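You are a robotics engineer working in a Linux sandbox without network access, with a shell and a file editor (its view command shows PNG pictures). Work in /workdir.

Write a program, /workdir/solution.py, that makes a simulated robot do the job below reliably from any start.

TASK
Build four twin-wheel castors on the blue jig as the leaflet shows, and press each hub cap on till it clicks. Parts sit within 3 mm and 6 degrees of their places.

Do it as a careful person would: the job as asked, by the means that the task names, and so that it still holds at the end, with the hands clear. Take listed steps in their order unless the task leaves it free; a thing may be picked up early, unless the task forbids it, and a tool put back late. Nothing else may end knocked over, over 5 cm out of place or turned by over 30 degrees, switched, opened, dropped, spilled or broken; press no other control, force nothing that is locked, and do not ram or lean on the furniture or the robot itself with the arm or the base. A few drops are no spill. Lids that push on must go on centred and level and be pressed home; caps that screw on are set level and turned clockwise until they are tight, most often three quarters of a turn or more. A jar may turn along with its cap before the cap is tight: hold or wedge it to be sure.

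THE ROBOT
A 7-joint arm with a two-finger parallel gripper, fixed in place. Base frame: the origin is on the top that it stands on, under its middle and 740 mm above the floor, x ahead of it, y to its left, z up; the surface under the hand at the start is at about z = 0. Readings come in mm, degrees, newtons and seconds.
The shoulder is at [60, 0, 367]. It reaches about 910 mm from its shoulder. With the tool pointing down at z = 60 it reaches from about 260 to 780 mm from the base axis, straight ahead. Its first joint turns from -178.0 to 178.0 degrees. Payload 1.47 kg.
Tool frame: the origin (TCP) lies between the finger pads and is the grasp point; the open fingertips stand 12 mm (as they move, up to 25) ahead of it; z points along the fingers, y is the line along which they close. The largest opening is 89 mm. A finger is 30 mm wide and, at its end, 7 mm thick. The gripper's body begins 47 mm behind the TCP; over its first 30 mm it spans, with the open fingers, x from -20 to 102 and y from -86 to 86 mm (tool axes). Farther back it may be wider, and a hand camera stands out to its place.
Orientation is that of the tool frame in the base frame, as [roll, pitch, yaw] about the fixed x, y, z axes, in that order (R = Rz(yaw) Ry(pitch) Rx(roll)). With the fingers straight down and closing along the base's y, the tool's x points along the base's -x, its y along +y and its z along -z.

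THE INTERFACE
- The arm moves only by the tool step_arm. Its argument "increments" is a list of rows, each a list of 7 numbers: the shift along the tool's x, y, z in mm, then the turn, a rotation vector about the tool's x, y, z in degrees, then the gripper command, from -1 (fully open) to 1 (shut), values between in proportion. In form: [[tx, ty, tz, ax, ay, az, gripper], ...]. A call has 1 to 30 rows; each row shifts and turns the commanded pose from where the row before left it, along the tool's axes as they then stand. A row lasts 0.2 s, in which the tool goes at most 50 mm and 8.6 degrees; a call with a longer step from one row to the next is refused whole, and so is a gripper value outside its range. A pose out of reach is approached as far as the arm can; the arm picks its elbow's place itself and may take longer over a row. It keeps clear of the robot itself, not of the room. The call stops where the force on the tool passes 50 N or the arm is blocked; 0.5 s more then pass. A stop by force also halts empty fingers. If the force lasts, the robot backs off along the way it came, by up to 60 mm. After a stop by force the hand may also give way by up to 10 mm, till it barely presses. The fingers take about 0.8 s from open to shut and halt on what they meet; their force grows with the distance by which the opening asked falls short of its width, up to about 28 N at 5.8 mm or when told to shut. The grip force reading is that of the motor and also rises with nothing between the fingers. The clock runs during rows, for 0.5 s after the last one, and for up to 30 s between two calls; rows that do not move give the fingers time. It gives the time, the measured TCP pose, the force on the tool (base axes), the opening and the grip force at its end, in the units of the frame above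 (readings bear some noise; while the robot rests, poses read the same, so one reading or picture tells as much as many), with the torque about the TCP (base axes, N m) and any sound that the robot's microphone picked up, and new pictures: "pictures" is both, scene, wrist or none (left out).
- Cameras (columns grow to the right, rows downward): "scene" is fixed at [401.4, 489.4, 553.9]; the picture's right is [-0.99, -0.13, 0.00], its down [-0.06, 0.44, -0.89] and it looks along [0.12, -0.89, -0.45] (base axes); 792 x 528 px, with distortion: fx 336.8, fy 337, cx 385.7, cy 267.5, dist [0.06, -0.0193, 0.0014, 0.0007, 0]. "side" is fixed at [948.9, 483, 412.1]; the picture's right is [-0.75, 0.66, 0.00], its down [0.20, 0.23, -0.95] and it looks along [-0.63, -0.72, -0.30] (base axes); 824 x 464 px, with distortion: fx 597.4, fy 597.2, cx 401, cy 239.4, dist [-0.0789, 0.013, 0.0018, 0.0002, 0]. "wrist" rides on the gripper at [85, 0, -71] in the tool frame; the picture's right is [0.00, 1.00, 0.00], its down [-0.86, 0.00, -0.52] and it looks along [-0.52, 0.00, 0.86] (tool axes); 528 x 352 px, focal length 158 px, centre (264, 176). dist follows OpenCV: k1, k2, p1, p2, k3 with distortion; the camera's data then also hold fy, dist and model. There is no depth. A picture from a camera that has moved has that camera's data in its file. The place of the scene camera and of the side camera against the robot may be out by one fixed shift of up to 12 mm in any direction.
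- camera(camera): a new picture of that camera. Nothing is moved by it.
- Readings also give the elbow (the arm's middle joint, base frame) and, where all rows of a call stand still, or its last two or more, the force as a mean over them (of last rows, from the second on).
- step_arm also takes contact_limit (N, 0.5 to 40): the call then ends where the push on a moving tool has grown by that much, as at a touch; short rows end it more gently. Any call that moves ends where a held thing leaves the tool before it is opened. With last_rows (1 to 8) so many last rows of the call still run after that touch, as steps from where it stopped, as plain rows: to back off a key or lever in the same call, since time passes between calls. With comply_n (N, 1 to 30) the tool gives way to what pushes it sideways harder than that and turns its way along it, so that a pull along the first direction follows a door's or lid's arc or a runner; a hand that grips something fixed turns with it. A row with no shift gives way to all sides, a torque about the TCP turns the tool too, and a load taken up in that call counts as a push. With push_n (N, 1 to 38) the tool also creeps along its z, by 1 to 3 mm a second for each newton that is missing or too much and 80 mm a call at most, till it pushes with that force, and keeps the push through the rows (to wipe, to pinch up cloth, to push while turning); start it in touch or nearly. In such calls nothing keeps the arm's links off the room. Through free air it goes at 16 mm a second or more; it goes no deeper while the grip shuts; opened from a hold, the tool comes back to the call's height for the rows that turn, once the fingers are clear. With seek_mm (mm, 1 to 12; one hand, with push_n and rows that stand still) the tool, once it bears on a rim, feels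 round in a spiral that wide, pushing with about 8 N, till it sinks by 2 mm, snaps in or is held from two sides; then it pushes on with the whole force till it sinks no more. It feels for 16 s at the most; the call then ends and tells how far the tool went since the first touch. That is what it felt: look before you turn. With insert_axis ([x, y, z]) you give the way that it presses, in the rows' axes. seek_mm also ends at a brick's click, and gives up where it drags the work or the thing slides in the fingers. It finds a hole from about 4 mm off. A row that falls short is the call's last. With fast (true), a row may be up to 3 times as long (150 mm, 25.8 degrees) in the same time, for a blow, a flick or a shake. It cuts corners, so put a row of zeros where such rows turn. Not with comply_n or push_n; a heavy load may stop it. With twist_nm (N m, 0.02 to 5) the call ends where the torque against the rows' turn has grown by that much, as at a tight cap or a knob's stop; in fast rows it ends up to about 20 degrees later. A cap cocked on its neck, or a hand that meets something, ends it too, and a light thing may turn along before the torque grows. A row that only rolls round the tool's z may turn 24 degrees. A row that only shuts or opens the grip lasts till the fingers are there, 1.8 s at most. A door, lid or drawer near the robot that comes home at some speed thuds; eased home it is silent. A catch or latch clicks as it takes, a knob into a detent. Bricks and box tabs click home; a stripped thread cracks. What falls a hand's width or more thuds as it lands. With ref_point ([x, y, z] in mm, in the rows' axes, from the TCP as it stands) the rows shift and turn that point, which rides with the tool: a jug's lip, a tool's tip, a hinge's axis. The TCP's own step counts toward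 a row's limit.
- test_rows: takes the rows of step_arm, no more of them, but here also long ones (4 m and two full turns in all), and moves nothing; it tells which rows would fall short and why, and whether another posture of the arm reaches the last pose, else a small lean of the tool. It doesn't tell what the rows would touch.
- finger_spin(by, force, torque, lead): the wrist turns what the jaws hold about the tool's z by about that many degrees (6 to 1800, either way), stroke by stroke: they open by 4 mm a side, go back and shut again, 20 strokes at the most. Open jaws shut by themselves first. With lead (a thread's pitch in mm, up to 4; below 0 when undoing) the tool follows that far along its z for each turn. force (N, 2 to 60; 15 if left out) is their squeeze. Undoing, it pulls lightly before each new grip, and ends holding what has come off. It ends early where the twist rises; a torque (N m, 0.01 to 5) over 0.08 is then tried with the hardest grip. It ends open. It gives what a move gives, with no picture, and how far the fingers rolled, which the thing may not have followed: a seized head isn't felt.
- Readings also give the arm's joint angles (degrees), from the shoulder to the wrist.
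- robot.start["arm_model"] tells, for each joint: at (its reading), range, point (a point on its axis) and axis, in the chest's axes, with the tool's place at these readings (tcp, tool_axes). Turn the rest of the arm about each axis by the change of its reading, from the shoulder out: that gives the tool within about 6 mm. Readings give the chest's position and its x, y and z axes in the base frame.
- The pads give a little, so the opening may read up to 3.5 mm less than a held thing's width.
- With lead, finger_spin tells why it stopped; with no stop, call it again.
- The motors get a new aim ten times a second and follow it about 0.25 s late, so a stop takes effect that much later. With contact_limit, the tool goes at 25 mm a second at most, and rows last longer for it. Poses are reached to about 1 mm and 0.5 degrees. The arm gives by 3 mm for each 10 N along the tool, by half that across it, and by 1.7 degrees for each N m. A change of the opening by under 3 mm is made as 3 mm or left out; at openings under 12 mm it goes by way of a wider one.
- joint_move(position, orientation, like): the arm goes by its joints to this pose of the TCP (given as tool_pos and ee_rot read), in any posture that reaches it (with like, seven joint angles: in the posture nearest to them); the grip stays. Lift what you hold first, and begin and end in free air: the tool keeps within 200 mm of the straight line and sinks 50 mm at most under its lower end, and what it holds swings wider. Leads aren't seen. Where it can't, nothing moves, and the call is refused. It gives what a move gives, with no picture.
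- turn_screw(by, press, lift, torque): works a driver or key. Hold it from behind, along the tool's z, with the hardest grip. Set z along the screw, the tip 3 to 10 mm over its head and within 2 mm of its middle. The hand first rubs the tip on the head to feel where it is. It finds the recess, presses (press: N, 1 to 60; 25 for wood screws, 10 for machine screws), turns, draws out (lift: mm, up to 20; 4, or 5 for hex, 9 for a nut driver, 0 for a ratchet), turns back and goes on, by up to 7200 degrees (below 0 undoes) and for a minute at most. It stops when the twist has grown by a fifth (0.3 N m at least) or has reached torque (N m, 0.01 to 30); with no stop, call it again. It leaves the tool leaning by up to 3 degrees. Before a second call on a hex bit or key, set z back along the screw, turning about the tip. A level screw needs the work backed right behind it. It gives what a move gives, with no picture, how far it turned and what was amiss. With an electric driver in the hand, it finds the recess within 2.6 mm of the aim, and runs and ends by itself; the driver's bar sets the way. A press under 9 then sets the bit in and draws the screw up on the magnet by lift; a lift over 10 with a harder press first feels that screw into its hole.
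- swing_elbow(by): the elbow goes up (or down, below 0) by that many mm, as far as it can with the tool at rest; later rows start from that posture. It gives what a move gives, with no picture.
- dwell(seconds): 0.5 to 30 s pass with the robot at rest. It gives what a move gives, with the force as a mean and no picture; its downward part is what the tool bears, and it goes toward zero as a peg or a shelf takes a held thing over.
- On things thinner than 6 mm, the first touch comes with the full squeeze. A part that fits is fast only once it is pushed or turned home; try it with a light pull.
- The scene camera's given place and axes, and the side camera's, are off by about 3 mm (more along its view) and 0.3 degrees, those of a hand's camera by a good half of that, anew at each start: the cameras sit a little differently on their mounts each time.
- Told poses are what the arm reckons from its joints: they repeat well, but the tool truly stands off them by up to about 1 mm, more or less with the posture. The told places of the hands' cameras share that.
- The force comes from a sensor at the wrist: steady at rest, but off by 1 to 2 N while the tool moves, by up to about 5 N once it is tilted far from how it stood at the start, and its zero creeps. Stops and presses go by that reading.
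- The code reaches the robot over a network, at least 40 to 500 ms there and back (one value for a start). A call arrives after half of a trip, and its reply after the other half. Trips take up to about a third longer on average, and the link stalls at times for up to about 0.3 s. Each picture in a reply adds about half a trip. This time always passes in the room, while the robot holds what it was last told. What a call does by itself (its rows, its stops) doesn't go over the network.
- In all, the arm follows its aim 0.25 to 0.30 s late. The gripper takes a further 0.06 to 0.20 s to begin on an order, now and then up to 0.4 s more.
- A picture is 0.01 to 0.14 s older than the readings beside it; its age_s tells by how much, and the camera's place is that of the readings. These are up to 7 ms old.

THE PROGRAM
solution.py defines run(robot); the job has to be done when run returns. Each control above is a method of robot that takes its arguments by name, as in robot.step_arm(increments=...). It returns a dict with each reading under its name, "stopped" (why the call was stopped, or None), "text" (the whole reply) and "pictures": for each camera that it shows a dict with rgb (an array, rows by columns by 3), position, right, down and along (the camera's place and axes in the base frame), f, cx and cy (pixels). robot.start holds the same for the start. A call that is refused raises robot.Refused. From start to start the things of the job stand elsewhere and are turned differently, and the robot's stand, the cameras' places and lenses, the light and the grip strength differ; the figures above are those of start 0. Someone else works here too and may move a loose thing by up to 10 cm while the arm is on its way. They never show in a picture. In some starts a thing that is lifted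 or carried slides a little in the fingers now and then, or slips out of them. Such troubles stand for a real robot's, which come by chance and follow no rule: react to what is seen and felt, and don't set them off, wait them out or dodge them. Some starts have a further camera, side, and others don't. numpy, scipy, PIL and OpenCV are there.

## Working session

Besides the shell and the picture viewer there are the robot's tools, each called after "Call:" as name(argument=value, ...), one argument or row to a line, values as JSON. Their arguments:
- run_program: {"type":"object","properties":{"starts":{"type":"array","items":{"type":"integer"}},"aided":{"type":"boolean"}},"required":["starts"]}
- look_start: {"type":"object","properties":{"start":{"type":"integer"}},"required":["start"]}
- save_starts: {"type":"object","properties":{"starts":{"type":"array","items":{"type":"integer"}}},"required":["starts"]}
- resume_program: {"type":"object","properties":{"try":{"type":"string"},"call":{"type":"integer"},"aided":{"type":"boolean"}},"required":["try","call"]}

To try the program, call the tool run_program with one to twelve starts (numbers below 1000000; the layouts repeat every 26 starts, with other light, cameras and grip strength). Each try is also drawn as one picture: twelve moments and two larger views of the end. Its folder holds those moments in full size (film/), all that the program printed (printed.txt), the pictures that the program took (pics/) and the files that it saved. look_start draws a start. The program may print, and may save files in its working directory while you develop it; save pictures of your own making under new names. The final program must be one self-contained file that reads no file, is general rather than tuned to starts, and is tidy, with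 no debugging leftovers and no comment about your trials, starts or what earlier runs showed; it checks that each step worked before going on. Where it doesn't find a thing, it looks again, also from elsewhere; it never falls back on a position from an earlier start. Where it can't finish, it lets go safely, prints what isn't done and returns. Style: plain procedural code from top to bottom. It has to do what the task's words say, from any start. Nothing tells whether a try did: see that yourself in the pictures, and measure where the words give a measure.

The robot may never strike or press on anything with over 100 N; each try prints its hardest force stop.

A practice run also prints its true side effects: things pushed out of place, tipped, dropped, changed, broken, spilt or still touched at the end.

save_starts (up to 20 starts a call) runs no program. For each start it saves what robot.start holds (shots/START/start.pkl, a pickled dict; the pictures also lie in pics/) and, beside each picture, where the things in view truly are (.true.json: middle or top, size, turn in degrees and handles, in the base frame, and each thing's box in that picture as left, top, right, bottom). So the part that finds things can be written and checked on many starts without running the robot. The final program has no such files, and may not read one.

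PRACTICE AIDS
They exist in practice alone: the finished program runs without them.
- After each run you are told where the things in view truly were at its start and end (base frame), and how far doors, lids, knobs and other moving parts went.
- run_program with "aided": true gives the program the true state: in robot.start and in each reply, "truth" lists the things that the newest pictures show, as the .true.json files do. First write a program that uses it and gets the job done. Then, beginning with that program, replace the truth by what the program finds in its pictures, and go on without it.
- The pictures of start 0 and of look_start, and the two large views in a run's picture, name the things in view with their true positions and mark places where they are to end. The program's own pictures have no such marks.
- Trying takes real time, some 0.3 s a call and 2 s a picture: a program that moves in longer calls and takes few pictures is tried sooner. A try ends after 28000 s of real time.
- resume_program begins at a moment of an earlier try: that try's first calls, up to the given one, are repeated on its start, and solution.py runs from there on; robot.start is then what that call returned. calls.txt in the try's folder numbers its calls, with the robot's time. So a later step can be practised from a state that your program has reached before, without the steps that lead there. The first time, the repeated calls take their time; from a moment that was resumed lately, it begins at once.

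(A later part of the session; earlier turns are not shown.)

```bash
cd /workdir/dev && cat p3_vision.py p5_grasp.py
```

```text
# ---------------------------------------------------------------- pictures

def edge_field(light):
    """Twice the direction of each pixel's edge, as a vector that is about 1 long where the edge is clear."""
    across, down = cv2.Scharr(light, -1, 1, 0) / 32, cv2.Scharr(light, -1, 0, 1) / 32
    field = np.dstack([(across ** 2 - down ** 2).sum(axis=2), 2 * (across * down).sum(axis=2)])
    return field / ((across ** 2 + down ** 2).sum(axis=2) + 0.05 ** 2)[..., None]


def make_view(picture):
    """A picture with its camera's pose and its edge field."""
    pose = frame(picture["position"])
    left, _, right = np.linalg.svd(np.array([picture["right"], picture["down"], picture["along"]], float).T)
    pose[:3, :3] = left @ right
    image = picture["rgb"].astype(np.float32)
    return {"pose": pose, "image": image, "field": edge_field(np.log(cv2.GaussianBlur(image, (0, 0), 0.6) + 15)),
            "focal": np.array([picture["f"], picture.get("fy", picture["f"])]), "hand": [],
            "centre": np.array([picture["cx"], picture["cy"]]), "dist": picture.get("dist", np.zeros(5))}


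def look():
    """A view from the hand's camera, with its mount corrected and the hand's own parts noted."""
    view = make_view(world["robot"].camera(camera="wrist")["pictures"]["wrist"])
    view["pose"] = view["pose"] @ world["camera_fix"]
    opening = world["reply"]["finger_gap"]
    view["hand"] = placed(PALM + fingers(opening) + knuckles(opening), world["tool"])
    return view


def project(view, points):
    local = within(view["pose"], points)
    x, y = np.moveaxis(local[..., :2] / np.maximum(local[..., 2:], 1e-3), -1, 0)
    if np.any(view["dist"]):
        k1, k2, p1, p2, k3 = view["dist"]
        r = np.minimum(x * x + y * y, 3)
        gain = 1 + r * (k1 + r * (k2 + r * k3))
        x, y = x * gain + 2 * p1 * x * y + p2 * (r + 2 * x * x), y * gain + 2 * p2 * x * y + p1 * (r + 2 * y * y)
    return np.stack([x, y], axis=-1) * view["focal"] + view["centre"] - 0.5


def in_picture(view, pixels, border=3):
    return ((pixels > border) & (pixels < np.array(view["image"].shape[1::-1]) - 1 - border)).all(axis=-1)


def sample(image, pixels):
    pixels = np.clip(pixels, -10, 5000).astype(np.float32)
    flat = pixels.reshape(-1, pixels.shape[-2], 2)
    return cv2.remap(image, flat, None, cv2.INTER_LINEAR).reshape(pixels.shape[:-1] + image.shape[2:])


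def outline(kind, eye):
    """Points and directions of the edges that a shape shows to an eye, all in the shape's own frame."""
    points, tangents, up = [], [], np.array([0.0, 0, 1])
    for solid in SHAPES[kind]:
        half, fillet, spot = solid["half"], solid["fillet"], within(solid["pose"], eye)
        edges = []
        if solid["round"]:
            outward = circle(half[0], 3)
            along = np.cross(up, outward)
            for end in (-1, 1):
                core = outward * (half[0] - fillet) + end * up * (half[2] - fillet)
                normal = unit(np.cross(along, spot - core))
                normal *= np.sign(np.sum(normal * outward, axis=1))[:, None]
                keep = (end * normal[:, 2] > 0) | (fillet == 0)
                edges.append(((core + fillet * normal)[keep], along[keep]))
            opening = np.degrees(np.arccos(half[0] / max(length(spot[:2]), half[0])))
            heights = np.arange(fillet + 1.5 - half[2], half[2] - fillet, 3) if opening else np.zeros(0)
            for angle in np.radians(heading(spot) + np.array([-opening, opening])):
                side = half * (np.cos(angle), np.sin(angle), 0) + np.outer(heights, up)
                edges.append((side, np.broadcast_to(up, side.shape)))
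        else:
            for turn in about("z", np.arange(0, 360, 90))[:, :3, :3]:
                rim = grid(np.arange(4 - half[0], half[0], 6), [half[1]], [half[2]])
                edges.append((rim @ turn.T, np.broadcast_to(turn[:, 0], rim.shape)))
        for edge, along in edges:
            points.append(carried(solid["pose"], edge))
            tangents.append(along @ solid["pose"][:3, :3].T)
    for centre, radius in MARKS[kind]:
        outward = circle(radius, 3)
        points.append(outward * radius + centre)
        tangents.append(np.cross(up, outward))
    points, tangents = np.vstack(points), np.vstack(tangents)
    seen = ~hidden_by(SHAPES[kind], eye, points)
    return points[seen], tangents[seen]


def expected_edges(kind, pose, view, blockers):
    """The edges of a shape that a view should show: points, their pixels and the pixels' normals."""
    eye = view["pose"][:3, 3]
    points, tangents = outline(kind, within(pose, eye))
    points, tangents = carried(pose, points), tangents @ pose[:3, :3].T
    pixels = project(view, points)
    normals = unit(project(view, points + 0.2 * tangents) - pixels)[:, ::-1] * (1, -1)
    seen = np.flatnonzero(in_picture(view, pixels) & ~hidden_by(view["hand"] + blockers, eye, points))
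    seen = seen[np.unique(np.floor(pixels[seen] / 2) @ (1, 1000), return_index=True)[1]]
    return points[seen], pixels[seen], normals[seen]


def agreement(kind, pose, views, blockers, shifts=np.zeros((1, 3))):
    """How many expected edge points the views bear out, at each of some shifts of the pose, and of how many."""
    total, count = np.zeros(len(shifts)), 0
    for view in views:
        points, _, normals = expected_edges(kind, pose, view, blockers)
        if len(points):
            field = sample(view["field"], project(view, points + shifts[:, None]))
            double = np.column_stack([normals[:, 0] ** 2 - normals[:, 1] ** 2, 2 * normals[:, 0] * normals[:, 1]])
            total += np.sum(field * double, axis=(1, 2))
            count += len(points)
    return total, count


def match(kind, pose, views, blockers):
    """How well the views agree with a shape at a pose, from about 0 to 1."""
    total, count = agreement(kind, pose, views, blockers)
    return total[0] / (count + 8)


def edge_misses(kind, pose, view, blockers, reach):
    """For each expected edge point: how it moves its pixel, how far off the picture's edge lies, a weight."""
    points, pixels, normals = expected_edges(kind, pose, view, blockers)
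    if not len(points):
        return points, points, np.zeros(0), np.zeros(0)
    offsets = np.arange(-reach, reach + 0.01, 0.25)
    sideways = normals[:, None, ::-1] * (1, -1)
    probes = pixels[:, None] + np.arange(-reach - 0.75, reach + 0.76, 0.25)[:, None] * normals[:, None]
    colours = sum(sample(view["image"], probes + side * sideways) for side in (-1, 0, 1)) / 3
    contrast = length(colours[:, 6:] - colours[:, :-6])
    peak = (contrast >= np.roll(contrast, 1, axis=1)) & (contrast >= np.roll(contrast, -1, axis=1))
    peak[:, [0, -1]] = False
    merit = peak * contrast * np.exp(-0.5 * (1.5 * offsets / reach) ** 2)
    best, rows = np.clip(merit.argmax(axis=1), 1, len(offsets) - 2), np.arange(len(points))
    before, top, after = (contrast[rows, best + step] for step in (-1, 0, 1))
    miss = offsets[best] + 0.25 * np.clip((after - before) / np.maximum(4 * top - 2 * (before + after), 1e-6), -1, 1)
    strength = (top / (colours.mean(axis=(1, 2)) + 15)) ** 2
    weight = peak.any(axis=1) * strength / (strength + 0.15 ** 2) / (1 + (3 * miss / reach) ** 2)
    lever = np.stack([np.sum((project(view, points + 0.1 * axis) - pixels) * normals, axis=1) / 0.1
                      for axis in np.eye(3)], axis=1)
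    return points, lever, miss, weight


def effect_of_nudge(pivot, points, lever):
    """How shifts and turns along the pivot's axes move edge pixels."""
    return np.hstack([lever @ pivot[:3, :3], np.radians(np.cross(points - pivot[:3, 3], lever) @ pivot[:3, :3])])


def refine(kind, pose, views, blockers, spread, axes=np.eye(4), reaches=(3, 2.5, 2, 1.5, 1.5, 1.5)):
    """Fits a shape's pose to the views' edges; spread tells how far it may shift and turn along the axes."""
    pivot = axes.copy()
    pivot[:3, 3] = middle_of(kind, pose)
    rest, change = np.linalg.inv(pivot) @ pose, np.zeros(6)
    stiffness = 1 / np.square(np.maximum(spread, 1e-4))
    for reach in reaches:
        normal, pull = np.diag(stiffness), -stiffness * change
        for view in views:
            points, lever, miss, weight = edge_misses(kind, pose, view, blockers, reach)
            effect = effect_of_nudge(pivot @ frame(change[:3]), points, lever)
            normal, pull = normal + (effect.T * weight) @ effect, pull + (effect.T * weight) @ miss
        change = change + np.linalg.solve(normal, pull)
        pose = pivot @ frame(change[:3], change[3:]) @ rest
    return pose


def best_match(kind, poses, views, blockers, shifts=np.zeros((1, 3))):
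    """Of some poses, each tried at all the shifts, the one that explains most: its evidence and the pose."""
    evidence = np.array([total - 0.25 * count for total, count in
                         (agreement(kind, pose, views, blockers, shifts) for pose in poses)])
    which, shift = np.unravel_index(evidence.argmax(), evidence.shape)
    return evidence.max(), frame(shifts[shift]) @ poses[which]


def level_shifts(reach, step):
    steps = np.arange(-int(reach / step), int(reach / step) + 1) * step
    return grid(steps, steps, [0])


def look_at(target, distance, side=None, twists=range(-150, 151, 30)):
    """A list with one view of a point from about that far, taken with the hand above all parts; empty if there is none.

    The camera looks from above, or aslant from a side, which is an angle against the way out from the base.
    """
    twist, pitch, angle, farther = grid(twists, (-30, -15, 0, 15, 30, 45), (15, 25, 35), (0, 30)).T
    bearing = heading(target[:2] - BASE_AXIS)
    poses = about("z", bearing + twist) @ DOWN @ about("y", pitch)
    sight = (poses @ about("y", -angle))[:, :3, 2]
    eyes = target - (distance + farther)[:, None] * sight
    poses[:, :3, 3] = eyes - poses[:, :3, :3] @ CAMERA_MOUNT[:3, 3]
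    wanted = (np.eye(4) if side is None else about("z", bearing + side) @ about("y", 35))[:3, 2]
    change = np.abs(polar(poses)[:, 3] - polar(world["aim"])[3])
    cost = 57 * length(sight + wanted) + 0.3 * (np.abs(pitch) + angle + farther) + 0.05 * change
    good = reachable(poses) & (room_for_hand(poses, FULL_OPENING, obstacles() + [PART_ZONE]) > 13)
    for index in np.argsort(cost):
        if good[index] and not hidden_by(STAND + furniture(), eyes[index], target[None])[0] \
                and route(world["aim"], poses[index], world["reply"]["finger_gap"]):
            travel(poses[index])
            return [look()]
    return []


# ---------------------------------------------------------------- finding the jig

def rough_bench(views):
    """The bench frame from where the views show a blue square amid a wooden board, or None."""
    step, size = 5, 400
    spots = np.dstack([*np.meshgrid(*[(np.arange(size) - size / 2) * step] * 2), np.full((size, size), 17.0)])
    votes, seen = np.zeros((size, size, 2), np.float32), np.zeros((size, size, 1), np.float32)
    for view in views:
        pixels = project(view, spots)
        visible = in_picture(view, pixels) & (length(spots[..., :2]) < 900)
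        red, green, blue = np.moveaxis(np.log(sample(view["image"], pixels) + 10), -1, 0)
        if visible.any():
            warmth = red - blue - np.median((red - blue)[visible])
            teal = green - blue - np.median((green - blue)[visible]) > -0.1
            votes += np.dstack([(warmth < -0.35) & ~teal, (warmth > 0.25) & (warmth < 1.0)]) * visible[..., None]
            seen += visible[..., None]
    votes /= np.maximum(seen, 1)
    best, bench = 0.12, None
    for yaw in range(0, 180, 3):
        turned = cv2.warpAffine(votes, cv2.getRotationMatrix2D((size / 2, size / 2), yaw, 1), (size, size))
        blue = cv2.blur(turned[..., 0], (int(2 * JIG_HALF / step) + 1,) * 2)
        score = blue * cv2.blur(turned[..., 1], tuple(int(2 * half / step) + 1 for half in BOARD_HALF))
        if score.max() > best:
            best, bench = score.max(), about("z", yaw) @ frame((*spots.reshape(-1, 3)[score.argmax(), :2], 0))
    if bench is not None and bench[:2, 0] @ (bench[:2, 3] - BASE_AXIS) < 0:
        bench = bench @ about("z", 180)
    return bench


def calibrate(views):
    """Fits the jig's place together with the small error in the mount of the hand's camera, by the pockets."""
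    stiffness = 1 / np.square([5, 5, 1e-4, 1e-4, 1e-4, 2, 1.5, 1.5, 2, 0.15, 0.15, 0.15])
    bench, fix = world["bench"], world["camera_fix"]
    told = [view["pose"] @ np.linalg.inv(fix) for view in views]
    change = np.concatenate([np.zeros(6), fix[:3, 3], turn_of(fix)])
    for reach in (3, 3, 2, 1.5, 1.5, 1.5):
        normal, pull = np.diag(stiffness), -stiffness * change
        for view, pocket in itertools.product(views, world["bench"] @ frame(POCKETS)):
            if sharpness(view, carried(pocket, 14 * circle(1, 1))).min() > 0.2:
                points, lever, miss, weight = edge_misses("pocket", pocket, view, [], reach)
                of_jig, of_camera = (effect_of_nudge(pivot, points, lever) for pivot in (bench, view["pose"]))
                effect = np.hstack([of_jig, -of_camera])
                normal, pull = normal + 0.5 * (effect.T * weight) @ effect, pull + 0.5 * (effect.T * weight) @ miss
        change = change + np.linalg.solve(normal, pull)
        world["bench"], world["camera_fix"] = bench @ frame(change[:3], change[3:6]), frame(change[6:9], change[9:])
        for view, pose in zip(views, told):
            view["pose"] = pose @ world["camera_fix"]


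def find_jig():
    """Locates the jig and calibrates the hand's camera on it. Returns the views that were taken."""
    views = [make_view(picture) for picture in world["robot"].start["pictures"].values()]
    move(gate(world["aim"], 360, (330, 420)))
    for bearing in (None, 0, -50, 50, -100, 100):
        if bearing is not None:
            take_posture(from_polar(np.array([bearing, 380, 360, 0, 0, 0])))
            views.append(look())
        bench = rough_bench(views)
        if bench is None:
            continue
        world["bench"], middle = bench, bench[:3, 3] + (0, 0, JIG_TOP)
        take_posture(from_polar(np.array([heading(middle[:2] - BASE_AXIS), 380, 360, 0, 0, 0])))
        close = [view for twist in (-90, 0, 90) for view in look_at(middle, 240, None, (twist - 30, twist, twist + 30))]
        turned = bench @ about("z", np.arange(-6, 6.1, 1))
        bench = best_match("jig", turned, close, STAND, level_shifts(30, 2))[1]
        world["bench"] = refine("jig", bench, close, STAND, (5, 5, 0, 0, 0, 2))
        if match("jig", world["bench"], close, STAND) > 0.45:
            calibrate(close)
            return close
        del world["bench"]
        views += close
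    raise RuntimeError("the jig was not found")


def survey_views(rows, ends):
    """Views from above of the board and the table round it, in rows along the board."""
    targets = carried(world["bench"], grid(rows, np.linspace(-ends, ends, 6), [BOARD_TOP]))
    targets = targets[np.argsort(heading(targets[:, :2] - BASE_AXIS))]
    return [view for target in targets for view in look_at(gate(frame(target), 0, (150, 740))[:3, 3], 230)]


def begin(robot):
    start = robot.start
    world.clear()
    world.update(robot=robot, arm={key: np.array(value) for key, value in start["arm_model"].items()},
                 chest=start["chest position"], camera_fix=np.eye(4), opening=FULL_OPENING, held=None, heard="",
                 loose=[], failed=[], stacks=[[] for _ in POCKETS], rest_force=np.zeros(3), cramped=False)
    take_reply(start)
    world["aim"] = world["tool"]


# ---------------------------------------------------------------- planning how to take and place a part

def opening_for(kind):
    """How wide the fingers stand as they come to a part or leave it."""
    return GRIPS[kind][0] + (8 if world["cramped"] else 14)


def grips_for(kind):
    """Tool poses in a part's frame, closing across its bore; a label for alike ones; how well the pads hold."""
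    width, heights, side = GRIPS[kind]
    offsets, depths = (0, -4, 4, -8, 8, -11, 11, -13, 13), np.arange(2, 8.1, 0.75)
    height, pitch, offset, depth = grid(heights, range(-180, 180, 10), offsets, depths).T
    tip = tip_depth(width)
    grips = frame(np.outer(height, (0, 0, 1))) @ DOWN @ about("y", pitch)
    grips = grips @ frame(np.column_stack([-offset, 0 * offset, depth - tip]))
    x, _, z = np.moveaxis(carried(np.linalg.inv(grips), grid([0], [0], np.arange(*side, 0.25))), -1, 0)
    hold = 0.25 * np.sum((np.abs(x) < 14.5) & (z < tip - 1.5), axis=1)
    label = pitch + 1000 * height * (np.abs(pitch) > 45)
    return grips, label, np.minimum(hold, 16) - 0.1 * np.abs(offset) + 0.05 * height * (hold > 12)


def tips_over_floor(poses, width):
    """Least height of the fingertips over what is under them."""
    tips = grid(np.linspace(-1, 1, 5) * FINGER_HALF_WIDTH, np.outer((-1, 1), width / 2 + np.array([0, 7, 14])).ravel(),
                [tip_depth(width)])
    tips = carried(poses, tips)
    return np.min(tips[..., 2] - floor_at(tips, 3), axis=-1)


def way_out(pick):
    """Poses by which the hand leaves a pick, or comes to it: a short way up along the pads, then straight back."""
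    lifted = frame(10 * unit((0, 0, 1) - pick[..., 2:3, 1] * pick[..., :3, 1])) @ pick
    return np.stack([pick, lifted, lifted @ frame((0, 0, -18)), lifted @ frame((0, 0, -36))])


def way_up(poses, rise):
    return np.stack([raised(poses, height) for height in np.linspace(0, rise, 4)])


def cost_of_way(poses, opening, parts):
    """For ways of a few poses each: a cost that grows with lean and tightness, infinite where one is blocked."""
    cost = np.full(poses.shape[1], np.inf)
    good = np.flatnonzero(reachable(poses[0])) if len(cost) else []
    if len(good):
        poses, solids = poses[:, good], STAND + furniture() + solids_of(parts)
        room = np.min([room_for_hand(step, opening, solids, 12) for step in poses], axis=0)
        clear = (room > (0 if world["cramped"] else 2.6)) & reachable(poses[-1])
        clear &= room_for_hand(poses[0], opening, floors(), 5) > 2
        twist, lean = polar(poses[0])[:, 3], 180 - tilt_of(poses[0])
        effort = 0.3 * lean + 0.005 * lean ** 2 + 40 / np.maximum(room, 1) + (twist / 70) ** 2
        cost[good] = np.where(clear, effort, np.inf)
    return cost


def turns_of(kind, pose):
    """The turns about a resting part's bore at which the fingers may close on it."""
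    downhill = 0 if is_flat(pose) else heading(pose[2, :2])
    return about("z", BODY_YAWS if kind == "body" else downhill + np.arange(0, 360, 15))


def slant_of(poses):
    """How far from level the line is along which the fingers close."""
    return np.degrees(np.arcsin(np.minimum(np.abs(poses[..., 2, 1]), 1)))


def can_grip(kind, poses, steepest, slant):
    """Which tool poses keep within a lean and a slant, with the fingertips off the floor."""
    usable = (slant_of(poses) < slant) & (180 - tilt_of(poses) < steepest + 1)
    if usable.any():
        usable[usable] = tips_over_floor(poses[usable], GRIPS[kind][0]) > 2.4
    return usable


def failures_like(picks):
    """How many picks that went wrong were much like each of these."""
    changes = [np.linalg.inv(failed) @ picks for failed in world["failed"]]
    return sum((length(change[:, :3, 3]) < 25) & (length(turn_of(change)) < 25) for change in changes)


def plan_transfer(part, goals, rise, steepest):
    """The best grip (tool pose in the part's frame) and pose that bring a part to one of some goals, or None.

    The hand comes down to the goal from a height of rise, leaning by no more than steepest.
    """
    kind, opening = part["kind"], opening_for(part["kind"])
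    grips, label, hold = grips_for(kind)
    turns = turns_of(kind, part["pose"])
    picks = part["pose"] @ turns[:, None] @ grips
    possible = can_grip(kind, picks, 72, 33) & (hold >= 3.3)
    ends = np.concatenate([goal @ turns_of(kind, goal) for goal in goals])
    can_place = np.zeros((len(ends), len(grips)), bool)
    wanted = possible.any(axis=0)
    can_place[:, wanted] = can_grip(kind, ends[:, None] @ grips[wanted], steepest, 11.5)
    possible &= can_place.any(axis=0)
    options = [(row, np.argmax(hold * choice)) for row in range(len(turns)) for value in np.unique(label)
               if (choice := possible[row] & (label == value)).any()]
    if not options:
        return None
    rows, columns = np.transpose(options)
    costs = cost_of_way(way_out(picks[rows, columns]), opening, known_parts())
    costs += 80 / hold[columns] + 20 * failures_like(picks[rows, columns]) + 0.03 * slant_of(picks[rows, columns]) ** 2
    best, plan, place_costs = np.inf, None, {}
    for cost, row, column in sorted(zip(costs, rows, columns)):
        if cost + 3 >= best:
            break
        if column not in place_costs:
            place_costs[column] = np.full(len(ends), np.inf)
            ways = way_up(ends[can_place[:, column]] @ grips[column], rise)
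            place_costs[column][can_place[:, column]] = cost_of_way(ways, opening, known_parts(part))
        fitting = (np.arange(len(ends)) % len(turns) == row) | (kind != "body")
        totals = np.where(fitting, cost + place_costs[column], np.inf)
        if totals.min() < best and route(world["aim"], way_out(picks[row, column])[-1], opening):
            best, goal = totals.min(), ends[totals.argmin()] @ np.linalg.inv(turns[row])
            plan = {"part": part, "grip": turns[row] @ grips[column], "goal": goal, "cost": best}
    return plan


def seat_of(place, level):
    """Pose of the part at a level of the stack on one of the jig's pockets, in line with the pin if that is in."""
    pocket, stack = POCKETS[place], world["stacks"][place]
    seat = world["bench"] @ frame((*pocket[:2], SEATS[level]), (0, 0, 0 if pocket[0] > 0 else 180))
    if stack and level:
        seat[:2, 3] = stack[0]["pose"][:2, 3]
    return seat


def free_places(part):
    """A few level places in easy reach, roomy and not far from a part, where it can be set down."""
    spots = carried(world["bench"], grid(np.arange(-280, 101, 20), np.arange(-500, 501, 20), [0]))
    spots[:, 2] = floor_at(spots)
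    level = np.ptp(floor_at(spots[:, None] + 45 * circle(20, 5)), axis=1) == 0
    solids = STAND + furniture() + floors()[2:] + solids_of(known_parts(part))
    room = np.minimum(distance_to(solids, spots + (0, 0, 12), 110.0), distance_to(solids, spots + (0, 0, 70), 110.0))
    radius = length(spots[:, :2] - BASE_AXIS)
    merit = room - 0.1 * length(spots - part["pose"][:3, 3]) - 0.15 * np.abs(radius - 450)
    merit[~level | (room < 45) | (radius < 260) | (radius > 620)] = -np.inf
    places = []
    while len(places) < 5 and merit.max() > -np.inf:
        places.append(spots[merit.argmax()])
        merit[length(spots - places[-1]) < 100] = -np.inf
    return places


def standing_goals(kind, spot):
    """Poses from which a part comes to stand on a spot: upright, or aslant on its rim or stem so that it tips there."""
    turns, square = frame(spot) @ about("z", np.arange(0, 360, 45)), about("z", -BODY_YAWS[0])
    pivot = frame((carried(square, skin(SHAPES[kind], 3))[:, 0].max(), 0, 0))
    aslant = turns @ pivot @ about("y", TIPPING_FROM[kind]) @ np.linalg.inv(pivot) @ square
    return list(turns if kind == "body" else turns[:1]) + [settled(kind, pose) for pose in aslant]


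def lying_goals(kind, spot):
    """Poses on or just over a spot in which a part lies with its top toward the robot, to be stood up next."""
    if "lying" not in ATTITUDES[kind]:
        return []
    poses = resting_poses(kind, spot, "lying")[0]
    poses = poses[np.argsort(poses[:, :2, 2] @ (spot[:2] - BASE_AXIS))[[0, 7, 8]]]
    if kind != "cap":
        return list(poses)
    return [raised(settled(kind, pose @ about("y", tilt)), drop) for pose in poses for tilt in (0, 10) for drop in (0, 6)]


def overturned_goals(kind, spot):
    """Poses in which a part stays overturned on a spot, turned so that the hand has room to come from the side."""
    bearing = heading(spot[:2] - BASE_AXIS)
    return [settled(kind, frame(spot, (0, 0, bearing + turn)) @ DOWN) for turn in (40, 100)]


def plan_staging(part):
    """A plan that sets an awkward part down where it is easier to take: upright if it can, else as near to it."""
    kind, pose, places = part["kind"], part["pose"], free_places(part)
    for goals_at in [standing_goals, lying_goals] + [overturned_goals] * bool(tilt_of(pose) > 135):
        goals = [goal for spot in places for goal in goals_at(kind, spot)
                 if length((goal - pose)[:3, 3]) > 60 or goal[:3, 2] @ pose[:3, 2] < 0.8]
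        plan = plan_transfer(part, goals, 40, 66) if goals else None
        if plan is not None:
            return dict(plan, spot=min(places, key=lambda spot: length(spot - plan["goal"][:3, 3])))
    return None
```

```bash
cd /workdir/dev && cat t_sc.py t_insp.py t_see.py rl.py devrun.py stress2.py wrapper.py; ls /workdir /workdir/*/ | head -120
```

```text
from rl import *
import glob,collections
S=collections.defaultdict(list); cases=[]
for f in sorted(glob.glob('/workdir/runs/03[123]*/dev.pkl')):
    run=f.split('/')[-2]; d=pickle.load(open(f,'rb'))
    for n,loose in d['stocks']:
        T=[x for r in d['raw'][max(0,n-30):n][::-1] for x in (r.get('truth') or [])]
        for p in loose:
            if p['kind'] not in('wheel','body'): continue
            m=middle_of(p['kind'],p['pose']); c=carried(p['pose'],(15.1,-0.7,9))[0] if p['kind']=='body' else m
            nm={'wheel':'orange wheel','body':'castor body'}[p['kind']]
            e=min((np.array(x['centre'])-c for x in T if x['name']==nm),key=length,default=np.full(3,99))
            bad=length(e)>5
            S[p['kind'],bad,bool(p.get('sure'))].append(round(p['score'],2))
            if bad: print(run,n,p['kind'],within(d['bench'],m).round(),round(p['score'],2),p['sure'],e.round())
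for k,v in sorted(S.items()): print(k,len(v),np.percentile(v,[0,2,5,10,50,100]).round(2))
from rl import *
import glob,sys
from multiprocessing import Pool
cv2.setNumThreads(1)
def one(f):
    run=f.split('/')[-2]; d=load(run); seen=set(); o=[]
    for e in d['log']:
        if e[1]=='insp' and e[3]['kind']=='cap':
            (a,b),_,dd,p=e; views=[view(d,i) for i in range(a,b)]
            pos=within(d['bench'],middle_of('cap',p['pose'])); key=tuple((pos[:2]//20))
            if key in seen and not (pos[0]>140 and pos[1]>350): continue
            seen.add(key)
            spot=middle_of(dd['kind'],dd['pose']); q=part_at(spot,['cap','pin'],['upright'],views)
            if q['kind']!='pin': q=part_at(spot,['cap'],ATTITUDES['cap'],views)
            o.append(f"{run} {a} {pos.round()} t {tilt_of(p['pose']):.0f} {p['score']:.2f} -> {q['kind']} t {tilt_of(q['pose']):.0f} {q['score']:.2f} col {colour_match('cap',q['pose'],views):.2f} d {length(middle_of('cap',q['pose'])-middle_of('cap',p['pose'])):.1f}")
    return '\n'.join(o)
with Pool(2) as P:
    for o in P.imap(one,sorted(glob.glob('/workdir/runs/02[12]*/dev.pkl'))): print(o)
from rl import *
import sys,show,tile
run,kind,k=sys.argv[1],sys.argv[2],int(sys.argv[3])
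d=load(run); n,loose=d['stocks'][k]
ims=[]
for p in [p for p in loose if p['kind']==kind][:2]:
    spot=middle_of(kind,p['pose']); print(within(d['bench'],spot).round(),tilt_of(p['pose']).round(),round(p['score'],2),(np.linalg.inv(d['bench'])@p['pose'])[:3,:3].round(2))
    for v in best_views([view(d,i) for i in range(max(0,n-25),n)],spot,3): ims.append(show.crop(v,spot,[(kind,p['pose'])],half=80,size=400))
tile.tile(ims,range(len(ims)),3)
import pickle, numpy as np, castor as C
from castor import *
np.set_printoptions(suppress=True,linewidth=200)
class R: pass
def load(run):
    d=pickle.load(open(f'/workdir/runs/{run}/dev.pkl','rb')); r=R(); r.start=d['start']; begin(r)
    world['bench']=d['bench']; world['camera_fix']=d['fix']; return d
def view(d,i):
    r=d['raw'][i]; v=make_view(r['pic']); v['pose']=v['pose']@d['fix']; v['hand']=placed(PALM+fingers(r['gap'])+knuckles(r['gap']),r['tool']); return v
import pickle, time, traceback, numpy as np, cv2
import castor as C, show, tile
np.set_printoptions(suppress=True, linewidth=200)
NAMES={'pin':'axle pin','wheel':'orange wheel','body':'castor body'}
def go(robot, main=None):
    raw=[]; log=[]; crops=[]; names=[]; out=open('log.txt','w'); rep=open('replies.txt','w'); known=set(robot.start)|{'stopped','text','pictures',"joints allow a turn about the tool's z of"}
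    count=[0]
    class Cap(BaseException): pass
    def tick():
        count[0]+=1
        if count[0]>4200 or time.time()-T0>5000: raise Cap()
    T0=time.time()
    class W:
        start=robot.start; Refused=robot.Refused
        def __getattr__(s,n): return getattr(robot,n)
        def step_arm(s,**k):
            tick()
            try: r=robot.step_arm(**k)
            except Exception as e:
                print('REFUSED',e,file=rep,flush=True); raise
            print(f"{r['time']:6.1f} rows",len(k['increments']),{a:b for a,b in k.items() if a!='increments'},'pos',r['tool_pos'],'F',r['force'],'gap',r['finger_gap'],'J',r['joint angles'],'stop',r['stopped'],{a:b for a,b in r.items() if a not in known},file=rep,flush=True); return r
        def joint_move(s,**k):
            tick()
            try: r=robot.joint_move(**k)
            except Exception as e:
                print('REFUSED joint',e,file=rep,flush=True); print('REFUSED joint',e,file=out,flush=True); raise
            print(f"{r['time']:6.1f} joint",'pos',r['tool_pos'],'F',r['force'],'J',r['joint angles'],'off',np.round(np.array(r['joint angles'])-k['like'])[:3],'stop',r['stopped'],{a:b for a,b in r.items() if a not in known},file=rep,flush=True); return r
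        def camera(s,**k):
            r=robot.camera(**k); raw.append(dict(pic=r['pictures']['wrist'],tool=C.world['tool'].copy(),gap=C.world['reply']['finger_gap'],truth=r.get('truth'),held=None if C.world['held'] is None else dict(C.world['held']))); return r
    def note(*w,view=None,fit=None):
        t=C.world['reply']['time']
        extra=''
        if view is not None and raw[-1]['truth'] and fit[0] in NAMES:
            T=[np.array(x['centre']) for x in raw[-1]['truth'] if x['name']==NAMES[fit[0]]]
            m=C.carried(fit[1],(15.1,-0.7,9))[0] if fit[0]=='body' else C.middle_of(*fit)
            if T:
                d=min((x-m for x in T),key=C.length); extra='| true-est',(d@C.about('z',C.heading(C.world['tool'][:3,1])-90)[:3,:3]).round(1).tolist()
        print(f'{t:6.1f} v{len(raw)-1}',*w,*extra,file=out,flush=True)
        if view is not None:
            log.append((len(raw)-1,w[0],fit,[dict(p) for p in sum(C.world['stacks'],C.world['loose'])]))
            crops.append(show.crop(view,C.middle_of(*fit),[fit],half=45,size=200)); names.append(f'v{len(raw)-1} {w[0]}')
    C.note=note
    insp=C.inspected
    def inspected(d):
        n=len(raw); p=insp(d); log.append(((n,len(raw)),'insp',dict(d),dict(p)))
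        note('insp',d['kind'],round(d.get('score',0),2),'->',p['kind'],round(p['score'],2),'tilt',C.tilt_of(p['pose']).round(),C.within(C.world['bench'],C.middle_of(p['kind'],p['pose'])).round()); return p
    C.inspected=inspected
    ts=C.take_stock; stocks=[]
    def take_stock(*a):
        r=ts(*a); stocks.append((len(raw),[dict(p) for p in C.world['loose']])); note('STOCK lacking',[C.lacking(k) for k in C.GRIPS],'fix',C.world['camera_fix'][:3,3].round(1)); return r
    C.take_stock=take_stock
    t=time.process_time()
    try: (main or C.run)(W())
    except (Exception,Cap):
        print(traceback.format_exc(),file=out); print(traceback.format_exc()[-500:])
    finally:
        print('stacks',[len(s) for s in C.world['stacks']],'cpu',round(time.process_time()-t),'views',len(raw),'calls',count[0])
        pickle.dump(dict(raw=raw,bench=C.world.get('bench'),fix=C.world['camera_fix'],start=dict(robot.start),stocks=stocks,log=log,stacks=C.world['stacks']),open('dev.pkl','wb'))
        if crops: tile.tile(crops,names,8,out='crops.png')
import sys, numpy as np
sys.path.insert(0,'/workdir/dev')
import devrun, castor as C
def main(robot):
    rng=np.random.default_rng(int(abs(sum(robot.start['joint angles']))*1000+robot.start['pictures']['wrist']['rgb'].sum())%2**31)
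    due={1,5,7,9,11,13}
    travel=C.travel
    def bad(end):
        n=len(sum(C.world['stacks'],[]))
        if C.world['held'] is not None and n in due and C.length((end-C.world['aim'])[:3,3])>30:
            due.discard(n); kind=C.world['held']['kind']
            T=[p for p in C.world['loose'] if p['kind'] in('wheel','body') and C.is_flat(p['pose']) and 280<C.length(p['pose'][:2,3]-C.BASE_AXIS)<600]
            for k in rng.permutation(len(T)):
                a=rng.uniform(0,6.28); t=T[k]['pose'][:3,3]+np.array([np.cos(a),np.sin(a),0])*rng.uniform(15,36)+(0,0,rng.uniform(42,60))
                pose=C.frame(t-C.held_pose()[:3,3])@C.world['aim']
                if C.reachable(pose[None])[0] and C.route(C.world['aim'],pose,C.world['reply']['finger_gap']):
                    travel(pose); C.set_opening(C.GRIPS[kind][0]+25)
                    C.note('DROPPED',kind,C.within(C.world['bench'],C.held_pose()[:3,3]).round(),'on',T[k]['kind'],C.within(C.world['bench'],T[k]['pose'][:3,3]).round())
                    C.world['held']=None; C.move(C.raised(pose,50)); C.set_opening(0)
                    raise RuntimeError('test drop '+kind)
        travel(end)
    C.travel=bad
    C.run(robot)
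def run(robot): devrun.go(robot,main)
import sys
sys.path.insert(0,'/workdir/dev')
import devrun
def run(robot): devrun.go(robot)
/workdir:
dev
pics
runs
shots
solution.py
start0

/workdir/dev/:
__pycache__
bak
castor.py
data.py
devrun.py
ed.py
final.py
final.sh
fit_centres.py
fit_dims.py
fit_jig.py
geo.py
kin0.py
lib0.py
mk.sh
mkscenes.py
mosaic.py
mosaic2.py
p1_geometry.py
p2_motion.py
p3_vision.py
p4_parts.py
p5_grasp.py
p6_work.py
resume.py
rl.py
scenes
show.py
stress.py
stress2.py
sv.py
t_b.py
t_c.py
t_c2.py
t_c3.py
t_c4.py
t_c5.py
t_dev.py
t_dry.py
t_find.py
t_grey.py
t_insp.py
t_lying.py
t_mc.py
t_plain.py
t_plan.py
t_r.py
t_rod.py
t_rod2.py
t_rod3.py
t_rod4.py
t_rod5.py
t_rough.py
t_sc.py
t_see.py
t_show.py
t_slide.py
t_spots.py
t_stack.py
t_stuck.py
t_stuck2.py
t_stuck3.py
t_stuck4.py
t_stuck5.py
t_tmp.py
t_w6.py
t_yaw.py
t_yaw2.py
tile.py
wrapper.py

/workdir/pics/:

/workdir/runs/:
003_start17
004_start3
005_start5
006_start5
007_start18
008_start3
009_start3
010_start0
010_start3
011_start1
011_start10
011_start11
011_start12
011_start13
011_start2
011_start4
011_start5
011_start6
011_start7
011_start8
011_start9
012_start14
012_start15
012_start16
012_start17
012_start18
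012_start19
012_start20
012_start21
012_start22
012_start23
012_start24
012_start25
013_start10
013_start18
013_start2
014_start22
```

```bash
cd /workdir/runs; ls -d 03*; ls -la 033_start58 033_start59; grep -n 'DROPPED\|TROUBLE\|insp\|STOCK\|STAGE' 033_start58/log.txt | head -120
```

```text
030_start42
031_start45
031_start46
031_start50
031_start51
031_start57
032_start55
032_start63
032_start64
032_start68
033_start52
033_start58
033_start59
033_start58:
total 302344
drwxr-xr-x  4 agent agent      4096 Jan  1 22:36 .
drwxr-xr-x 86 agent agent      4096 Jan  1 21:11 ..
-rw-r--r--  1 agent agent     67516 Jan  1  1970 calls.txt
-rw-r--r--  1 agent agent   7613962 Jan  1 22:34 crops.png
-rw-r--r--  1 agent agent 300148715 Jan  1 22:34 dev.pkl
drwxr-xr-x  2 agent agent      4096 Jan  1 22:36 film
-rw-r--r--  1 agent agent   1330904 Jan  1  1970 film.png
-rw-r--r--  1 agent agent     24287 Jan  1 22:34 log.txt
drwxr-xr-x  2 agent agent     36864 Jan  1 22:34 pics
-rw-r--r--  1 agent agent      1056 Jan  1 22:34 printed.txt
-rw-r--r--  1 agent agent    335060 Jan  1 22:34 replies.txt
-rw-r--r--  1 agent agent      1478 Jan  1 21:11 solution.py

033_start59:
total 233896
drwxr-xr-x  4 agent agent      4096 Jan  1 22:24 .
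drwxr-xr-x 86 agent agent      4096 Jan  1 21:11 ..
-rw-r--r--  1 agent agent     55266 Jan  1  1970 calls.txt
-rw-r--r--  1 agent agent   7061591 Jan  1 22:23 crops.png
-rw-r--r--  1 agent agent 230656616 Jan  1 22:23 dev.pkl
drwxr-xr-x  2 agent agent      4096 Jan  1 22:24 film
-rw-r--r--  1 agent agent   1336036 Jan  1  1970 film.png
-rw-r--r--  1 agent agent     24392 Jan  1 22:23 log.txt
drwxr-xr-x  2 agent agent     36864 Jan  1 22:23 pics
-rw-r--r--  1 agent agent       366 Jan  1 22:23 printed.txt
-rw-r--r--  1 agent agent    291267 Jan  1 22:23 replies.txt
-rw-r--r--  1 agent agent      1478 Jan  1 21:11 solution.py
1: 142.1 v17 insp cap 0.52 -> cap 0.61 tilt 42.0 [124. 375.  11.]
2: 142.1 v17 STOCK lacking [0, 0, 0, 0] fix [-0.4  1.9  2. ]
16: 232.9 v22 DROPPED pin [ -23. -266.   62.] on wheel [ -15. -237.    9.]
17: 235.8 v22 TROUBLE RuntimeError('test drop pin') 
22: 456.4 v49 insp pin 0.49 -> pin 0.41 tilt 99.0 [ -41. -317.   17.]
23: 489.3 v52 insp cap 0.48 -> cap 0.59 tilt 44.0 [123. 375.  11.]
24: 489.3 v52 STOCK lacking [0, 0, 0, 0] fix [-0.4  1.9  2. ]
54: 623.3 v61 STAGE pin [ 248. -319.   21.] 99 cost 67.0 [-47.  36.  34.] [  59. -450.    3.] 15 [  0.   0. -35.]
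58: 688.4 v65 insp pin 0 -> pin 0.61 tilt 0.0 [-221. -420.   30.]
78: 807.0 v73 DROPPED wheel [-113. -224.   58.] on wheel [ -94. -237.    9.]
79: 810.3 v73 TROUBLE RuntimeError('test drop wheel') 
84:1035.1 v100 insp cap 0.47 -> cap 0.6 tilt 42.0 [123. 375.  11.]
85:1035.1 v100 STOCK lacking [0, 0, 0, 0] fix [-0.4  1.9  2. ]
101:1143.8 v107 DROPPED wheel [ 44. 135.  60.] on body [ 66. 155.   9.]
102:1147.2 v107 TROUBLE RuntimeError('test drop wheel') 
107:1365.1 v134 insp cap 0.5 -> cap 0.6 tilt 42.0 [124. 375.  11.]
108:1393.4 v137 insp wheel 0.44 -> wheel 0.44 tilt 0.0 [-121. -217.   17.]
109:1393.4 v137 STOCK lacking [0, 0, 0, 0] fix [-0.4  1.9  2. ]
112:1414.1 v138 TROUBLE RuntimeError('the wheel is no longer where it was') 
117:1635.9 v165 insp cap 0.53 -> cap 0.6 tilt 43.0 [123. 375.  11.]
118:1666.0 v168 insp wheel 0.47 -> body 0.52 tilt 0.0 [-120. -219.   18.]
119:1695.6 v171 insp wheel 0.45 -> body 0.26 tilt 0.0 [ 67. -46.  18.]
120:1729.2 v174 insp wheel 0.32 -> wheel 0.26 tilt 90.0 [ 44. -86.  50.]
121:1763.2 v177 insp wheel 0.27 -> wheel 0.24 tilt 90.0 [-34. -84.  49.]
122:1791.1 v180 insp wheel 0.2 -> wheel 0.8 tilt 0.0 [-46.  46.  33.]
123:1908.7 v194 insp wheel 0.26 -> body 0.26 tilt 0.0 [ 66. -47.  18.]
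124:1937.6 v197 insp wheel 0.24 -> body 0.17 tilt 25.0 [-64.  77.  23.]
125:1937.6 v197 STOCK lacking [0, 1, 0, 0] fix [-0.4  1.9  2. ]
141:2055.9 v204 TROUBLE RuntimeError('the wheel did not go onto the pin') 
147:2294.5 v231 insp cap 0.5 -> cap 0.6 tilt 44.0 [124. 375.  11.]
148:2325.3 v234 insp wheel 0.49 -> body 0.56 tilt 0.0 [-120. -218.   18.]
149:2358.3 v237 insp wheel 0.22 -> wheel 0.29 tilt 86.0 [ 42. -87.  50.]
150:2396.2 v240 insp wheel 0.21 -> wheel 0.31 tilt 0.0 [-44. -60.  17.]
151:2431.6 v243 insp wheel 0.21 -> body 0.25 tilt 0.0 [ 66. -47.  18.]
152:2518.1 v254 STOCK lacking [0, 0, 0, 0] fix [-0.4  1.9  2. ]
168:2655.5 v261 DROPPED body [-111. -245.   64.] on wheel [ -94. -237.    9.]
169:2658.8 v261 TROUBLE RuntimeError('test drop body') 
174:2878.7 v288 insp cap 0.49 -> cap 0.57 tilt 45.0 [123. 375.  11.]
175:2909.0 v291 insp body 0.44 -> body 0.4 tilt 0.0 [ -97. -274.   18.]
176:2970.1 v302 STOCK lacking [0, 0, 0, 0] fix [-0.4  1.9  2. ]
189:3061.0 v308 STAGE wheel [ 185. -266.    9.] 0 cost 22.1 [-10.  -0.  -0.] [ 319. -230.    9.] 0 [-3. -0.  0.]
192:3100.2 v309 DROPPED wheel [-87. 440.  53.] on wheel [-80. 463.   0.]
193:3103.6 v309 TROUBLE RuntimeError('test drop wheel') 
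198:3315.1 v336 insp cap 0.54 -> cap 0.61 tilt 43.0 [123. 375.  11.]
199:3339.2 v339 insp wheel 0.45 -> wheel 0.72 tilt 0.0 [-80. 464.   8.]
200:3339.2 v339 STOCK lacking [0, 0, 0, 0] fix [-0.4  1.9  2. ]
217:3490.9 v352 TROUBLE RuntimeError('the wheel is no longer where it was') 
222:3711.6 v379 insp wheel 0.58 -> wheel 0.51 tilt 0.0 [-73. 425.   8.]
223:3737.6 v382 insp cap 0.49 -> cap 0.62 tilt 42.0 [124. 375.  11.]
224:3761.7 v385 insp wheel 0.38 -> wheel 0.74 tilt 0.0 [-80. 464.   8.]
225:3761.7 v385 STOCK lacking [0, 0, 0, 0] fix [-0.4  1.9  2. ]
229:3798.5 v389 TROUBLE RuntimeError('the wheel is no longer where it was') 
234:4022.7 v416 insp cap 0.54 -> cap 0.63 tilt 43.0 [124. 375.  11.]
235:4022.7 v416 STOCK lacking [0, 0, 0, 0] fix [-0.4  1.9  2. ]
242:4078.2 v421 DROPPED wheel [-49. 452.  44.] on wheel [-80. 463.   0.]
243:4081.7 v421 TROUBLE RuntimeError('test drop wheel') 
248:4304.2 v448 insp wheel 0.48 -> wheel 0.55 tilt 0.0 [-50. 478.   8.]
249:4330.8 v451 insp cap 0.46 -> cap 0.58 tilt 44.0 [124. 375.  11.]
250:4330.8 v451 STOCK lacking [0, 0, 0, 0] fix [-0.4  1.9  2. ]
261:4433.7 v461 TROUBLE RuntimeError('the wheel is no longer where it was') 
266:4652.5 v488 insp cap 0.47 -> cap 0.62 tilt 44.0 [123. 375.  11.]
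267:4652.5 v488 STOCK lacking [0, 0, 0, 0] fix [-0.4  1.9  2. ]
272:4704.1 v492 TROUBLE RuntimeError('the arm stopped early (stopped in row 2: the held thing left the tool; the commanded pose is now the measured one)') 
277:4922.7 v519 insp cap 0.56 -> cap 0.58 tilt 44.0 [124. 375.  11.]
278:4922.7 v519 STOCK lacking [0, 0, 0, 0] fix [-0.4  1.9  2. ]
287:5018.5 v528 STAGE wheel [ 134. -156.    6.] 16 cost 59.3 [26. -6. 39.] [  79. -346.   12.] 30 [-3.  1. 20.]
```

```bash
cd /workdir/runs; grep -n 'DROPPED\|TROUBLE\|insp\|STOCK\|STAGE' 033_start59/log.txt | head -80; cd ../dev; OMP_NUM_THREADS=1 python t_sc.py
```

```text
1:  72.3 v14 STOCK lacking [0, 0, 0, 0] fix [-0.3 -0.4 -4.2]
15: 164.5 v19 DROPPED pin [-11. 261.  66.] on wheel [-15. 238.   9.]
16: 166.9 v19 TROUBLE RuntimeError('test drop pin') 
21: 354.2 v46 insp pin 0.51 -> pin 0.53 tilt 99.0 [  8. 318.  17.]
22: 354.2 v46 STOCK lacking [0, 0, 0, 0] fix [-0.3 -0.4 -4.2]
47: 449.0 v54 STAGE pin [524. 127.  21.] 99 cost 72.4 [13. -9. 38.] [433. 403.   3.] 15 [ -2.  -2. -45.]
51: 501.2 v58 insp pin 0 -> pin 0.56 tilt 0.0 [-260.  420.   30.]
72: 602.3 v66 DROPPED wheel [-124.  227.   54.] on wheel [-95. 237.   9.]
73: 605.2 v66 TROUBLE RuntimeError('test drop wheel') 
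78: 736.4 v90 STOCK lacking [0, 0, 0, 0] fix [-0.3 -0.4 -4.2]
94: 851.0 v97 TROUBLE RuntimeError('the fingers did not close on the wheel') 
99: 996.3 v121 STOCK lacking [0, 0, 0, 0] fix [-0.3 -0.4 -4.2]
103:1048.1 v122 DROPPED wheel [ 49. 177.  59.] on body [ 66. 155.   9.]
104:1051.0 v122 TROUBLE RuntimeError('test drop wheel') 
109:1190.1 v146 STOCK lacking [0, 0, 0, 0] fix [-0.3 -0.4 -4.2]
125:1300.6 v153 TROUBLE RuntimeError('the wheel did not go onto the pin') 
131:1454.8 v177 STOCK lacking [0, 0, 0, 0] fix [-0.3 -0.4 -4.2]
147:1575.3 v184 DROPPED body [ 67. 231.  55.] on body [ 87. 239.   9.]
148:1577.9 v184 TROUBLE RuntimeError('test drop body') 
153:1728.7 v208 STOCK lacking [0, 0, 0, 0] fix [-0.3 -0.4 -4.2]
169:1847.7 v215 DROPPED body [-61. 312.  64.] on wheel [-31. 299.   9.]
170:1850.7 v215 TROUBLE RuntimeError('test drop body') 
175:2043.0 v242 insp body 0.39 -> body 0.4 tilt 0.0 [-64. 325.  18.]
176:2043.0 v242 STOCK lacking [0, 0, 0, 0] fix [-0.3 -0.4 -4.2]
177:2043.0 v242 STAGE wheel [509. 153.   9.] 0 cost 19.7 [56.  0. -0.] [461. 431.   0.] 0 [-2. -0.  0.]
181:2092.9 v246 insp wheel 0 -> wheel 0.83 tilt 0.0 [-260.  460.    8.]
201:2226.8 v260 DROPPED wheel [-244.  306.   60.] on wheel [-275.  316.    0.]
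202:2229.7 v260 TROUBLE RuntimeError('test drop wheel') 
207:2417.7 v287 insp wheel 0.46 -> wheel 0.73 tilt 0.0 [-277.  317.    8.]
208:2417.7 v287 STOCK lacking [0, 0, 0, 0] fix [-0.3 -0.4 -4.2]
227:2513.9 v298 TROUBLE RuntimeError('the wheel did not go onto the pin') 
233:2719.5 v325 insp wheel 0.43 -> wheel 0.31 tilt 92.0 [29. 86. 51.]
234:2753.7 v328 insp wheel 0.3 -> wheel 0.26 tilt 87.0 [ 52. -74.  50.]
235:2787.2 v331 insp wheel 0.3 -> body 0.2 tilt 180.0 [-58.  66.  18.]
236:2818.6 v334 insp wheel 0.27 -> wheel 0.3 tilt 91.0 [-40. -74.  52.]
237:2934.8 v349 insp wheel 0.39 -> body 0.34 tilt 0.0 [-51.  67.  18.]
238:2967.1 v352 insp wheel 0.35 -> wheel 0.31 tilt 90.0 [29. 70. 49.]
239:3000.4 v355 insp wheel 0.33 -> body 0.24 tilt 180.0 [66. 68. 18.]
240:3000.4 v355 STOCK lacking [0, 0, 0, 0] fix [-0.3 -0.4 -4.2]
256:3145.3 v370 STAGE wheel [394. -43.  49.] 90 cost 100.5 [ 52. -40.  11.] [353. 352.  25.] 90 [-0.  0. 40.]
260:3197.2 v374 insp wheel 0 -> wheel 0.83 tilt 0.0 [-282.  307.    8.]
033_start58 101 wheel [-123. -217.   17.] 0.5 True [ 2. -1. 11.]
033_start58 138 wheel [ 37. 132.  17.] 0.54 True [ 2. -2. 11.]
033_start58 138 wheel [-121. -217.   17.] 0.44 False [-0. -2. 11.]
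033_start58 198 wheel [ 36. 131.  17.] 0.53 True [ 2. -1. 11.]
033_start58 255 wheel [-123. -217.   17.] 0.55 True [ 2. -1. 11.]
033_start58 303 body [ -97. -275.   18.] 0.53 True [ 3. -2.  8.]
033_start58 340 wheel [-71. 426.   8.] 0.59 True [-1. -1.  9.]
033_start58 386 wheel [-73. 425.   8.] 0.51 True [1. 1. 9.]
033_start58 417 wheel [-70. 426.   8.] 0.63 True [-3. -0.  9.]
033_start58 452 wheel [-50. 478.   8.] 0.55 False [ 0. -2.  8.]
033_start59 147 wheel [ 36. 183.  17.] 0.58 True [-0. -1. 10.]
033_start59 288 wheel [-240.  302.    8.] 0.63 True [-1.  1.  9.]
033_start59 356 wheel [29. 70. 49.] 0.31 False [4. 7. 2.]
('body', np.False_, False) 9 [0.4  0.43 0.48 0.57 0.63 0.71]
('body', np.False_, True) 164 [0.55 0.61 0.65 0.67 0.72 0.78]
('body', np.True_, True) 1 [0.53 0.53 0.53 0.53 0.53 0.53]
('wheel', np.False_, True) 350 [0.5  0.61 0.75 0.78 0.8  0.84]
('wheel', np.True_, False) 3 [0.31 0.32 0.32 0.34 0.44 0.55]
('wheel', np.True_, True) 9 [0.5  0.5  0.5  0.51 0.55 0.63]
```

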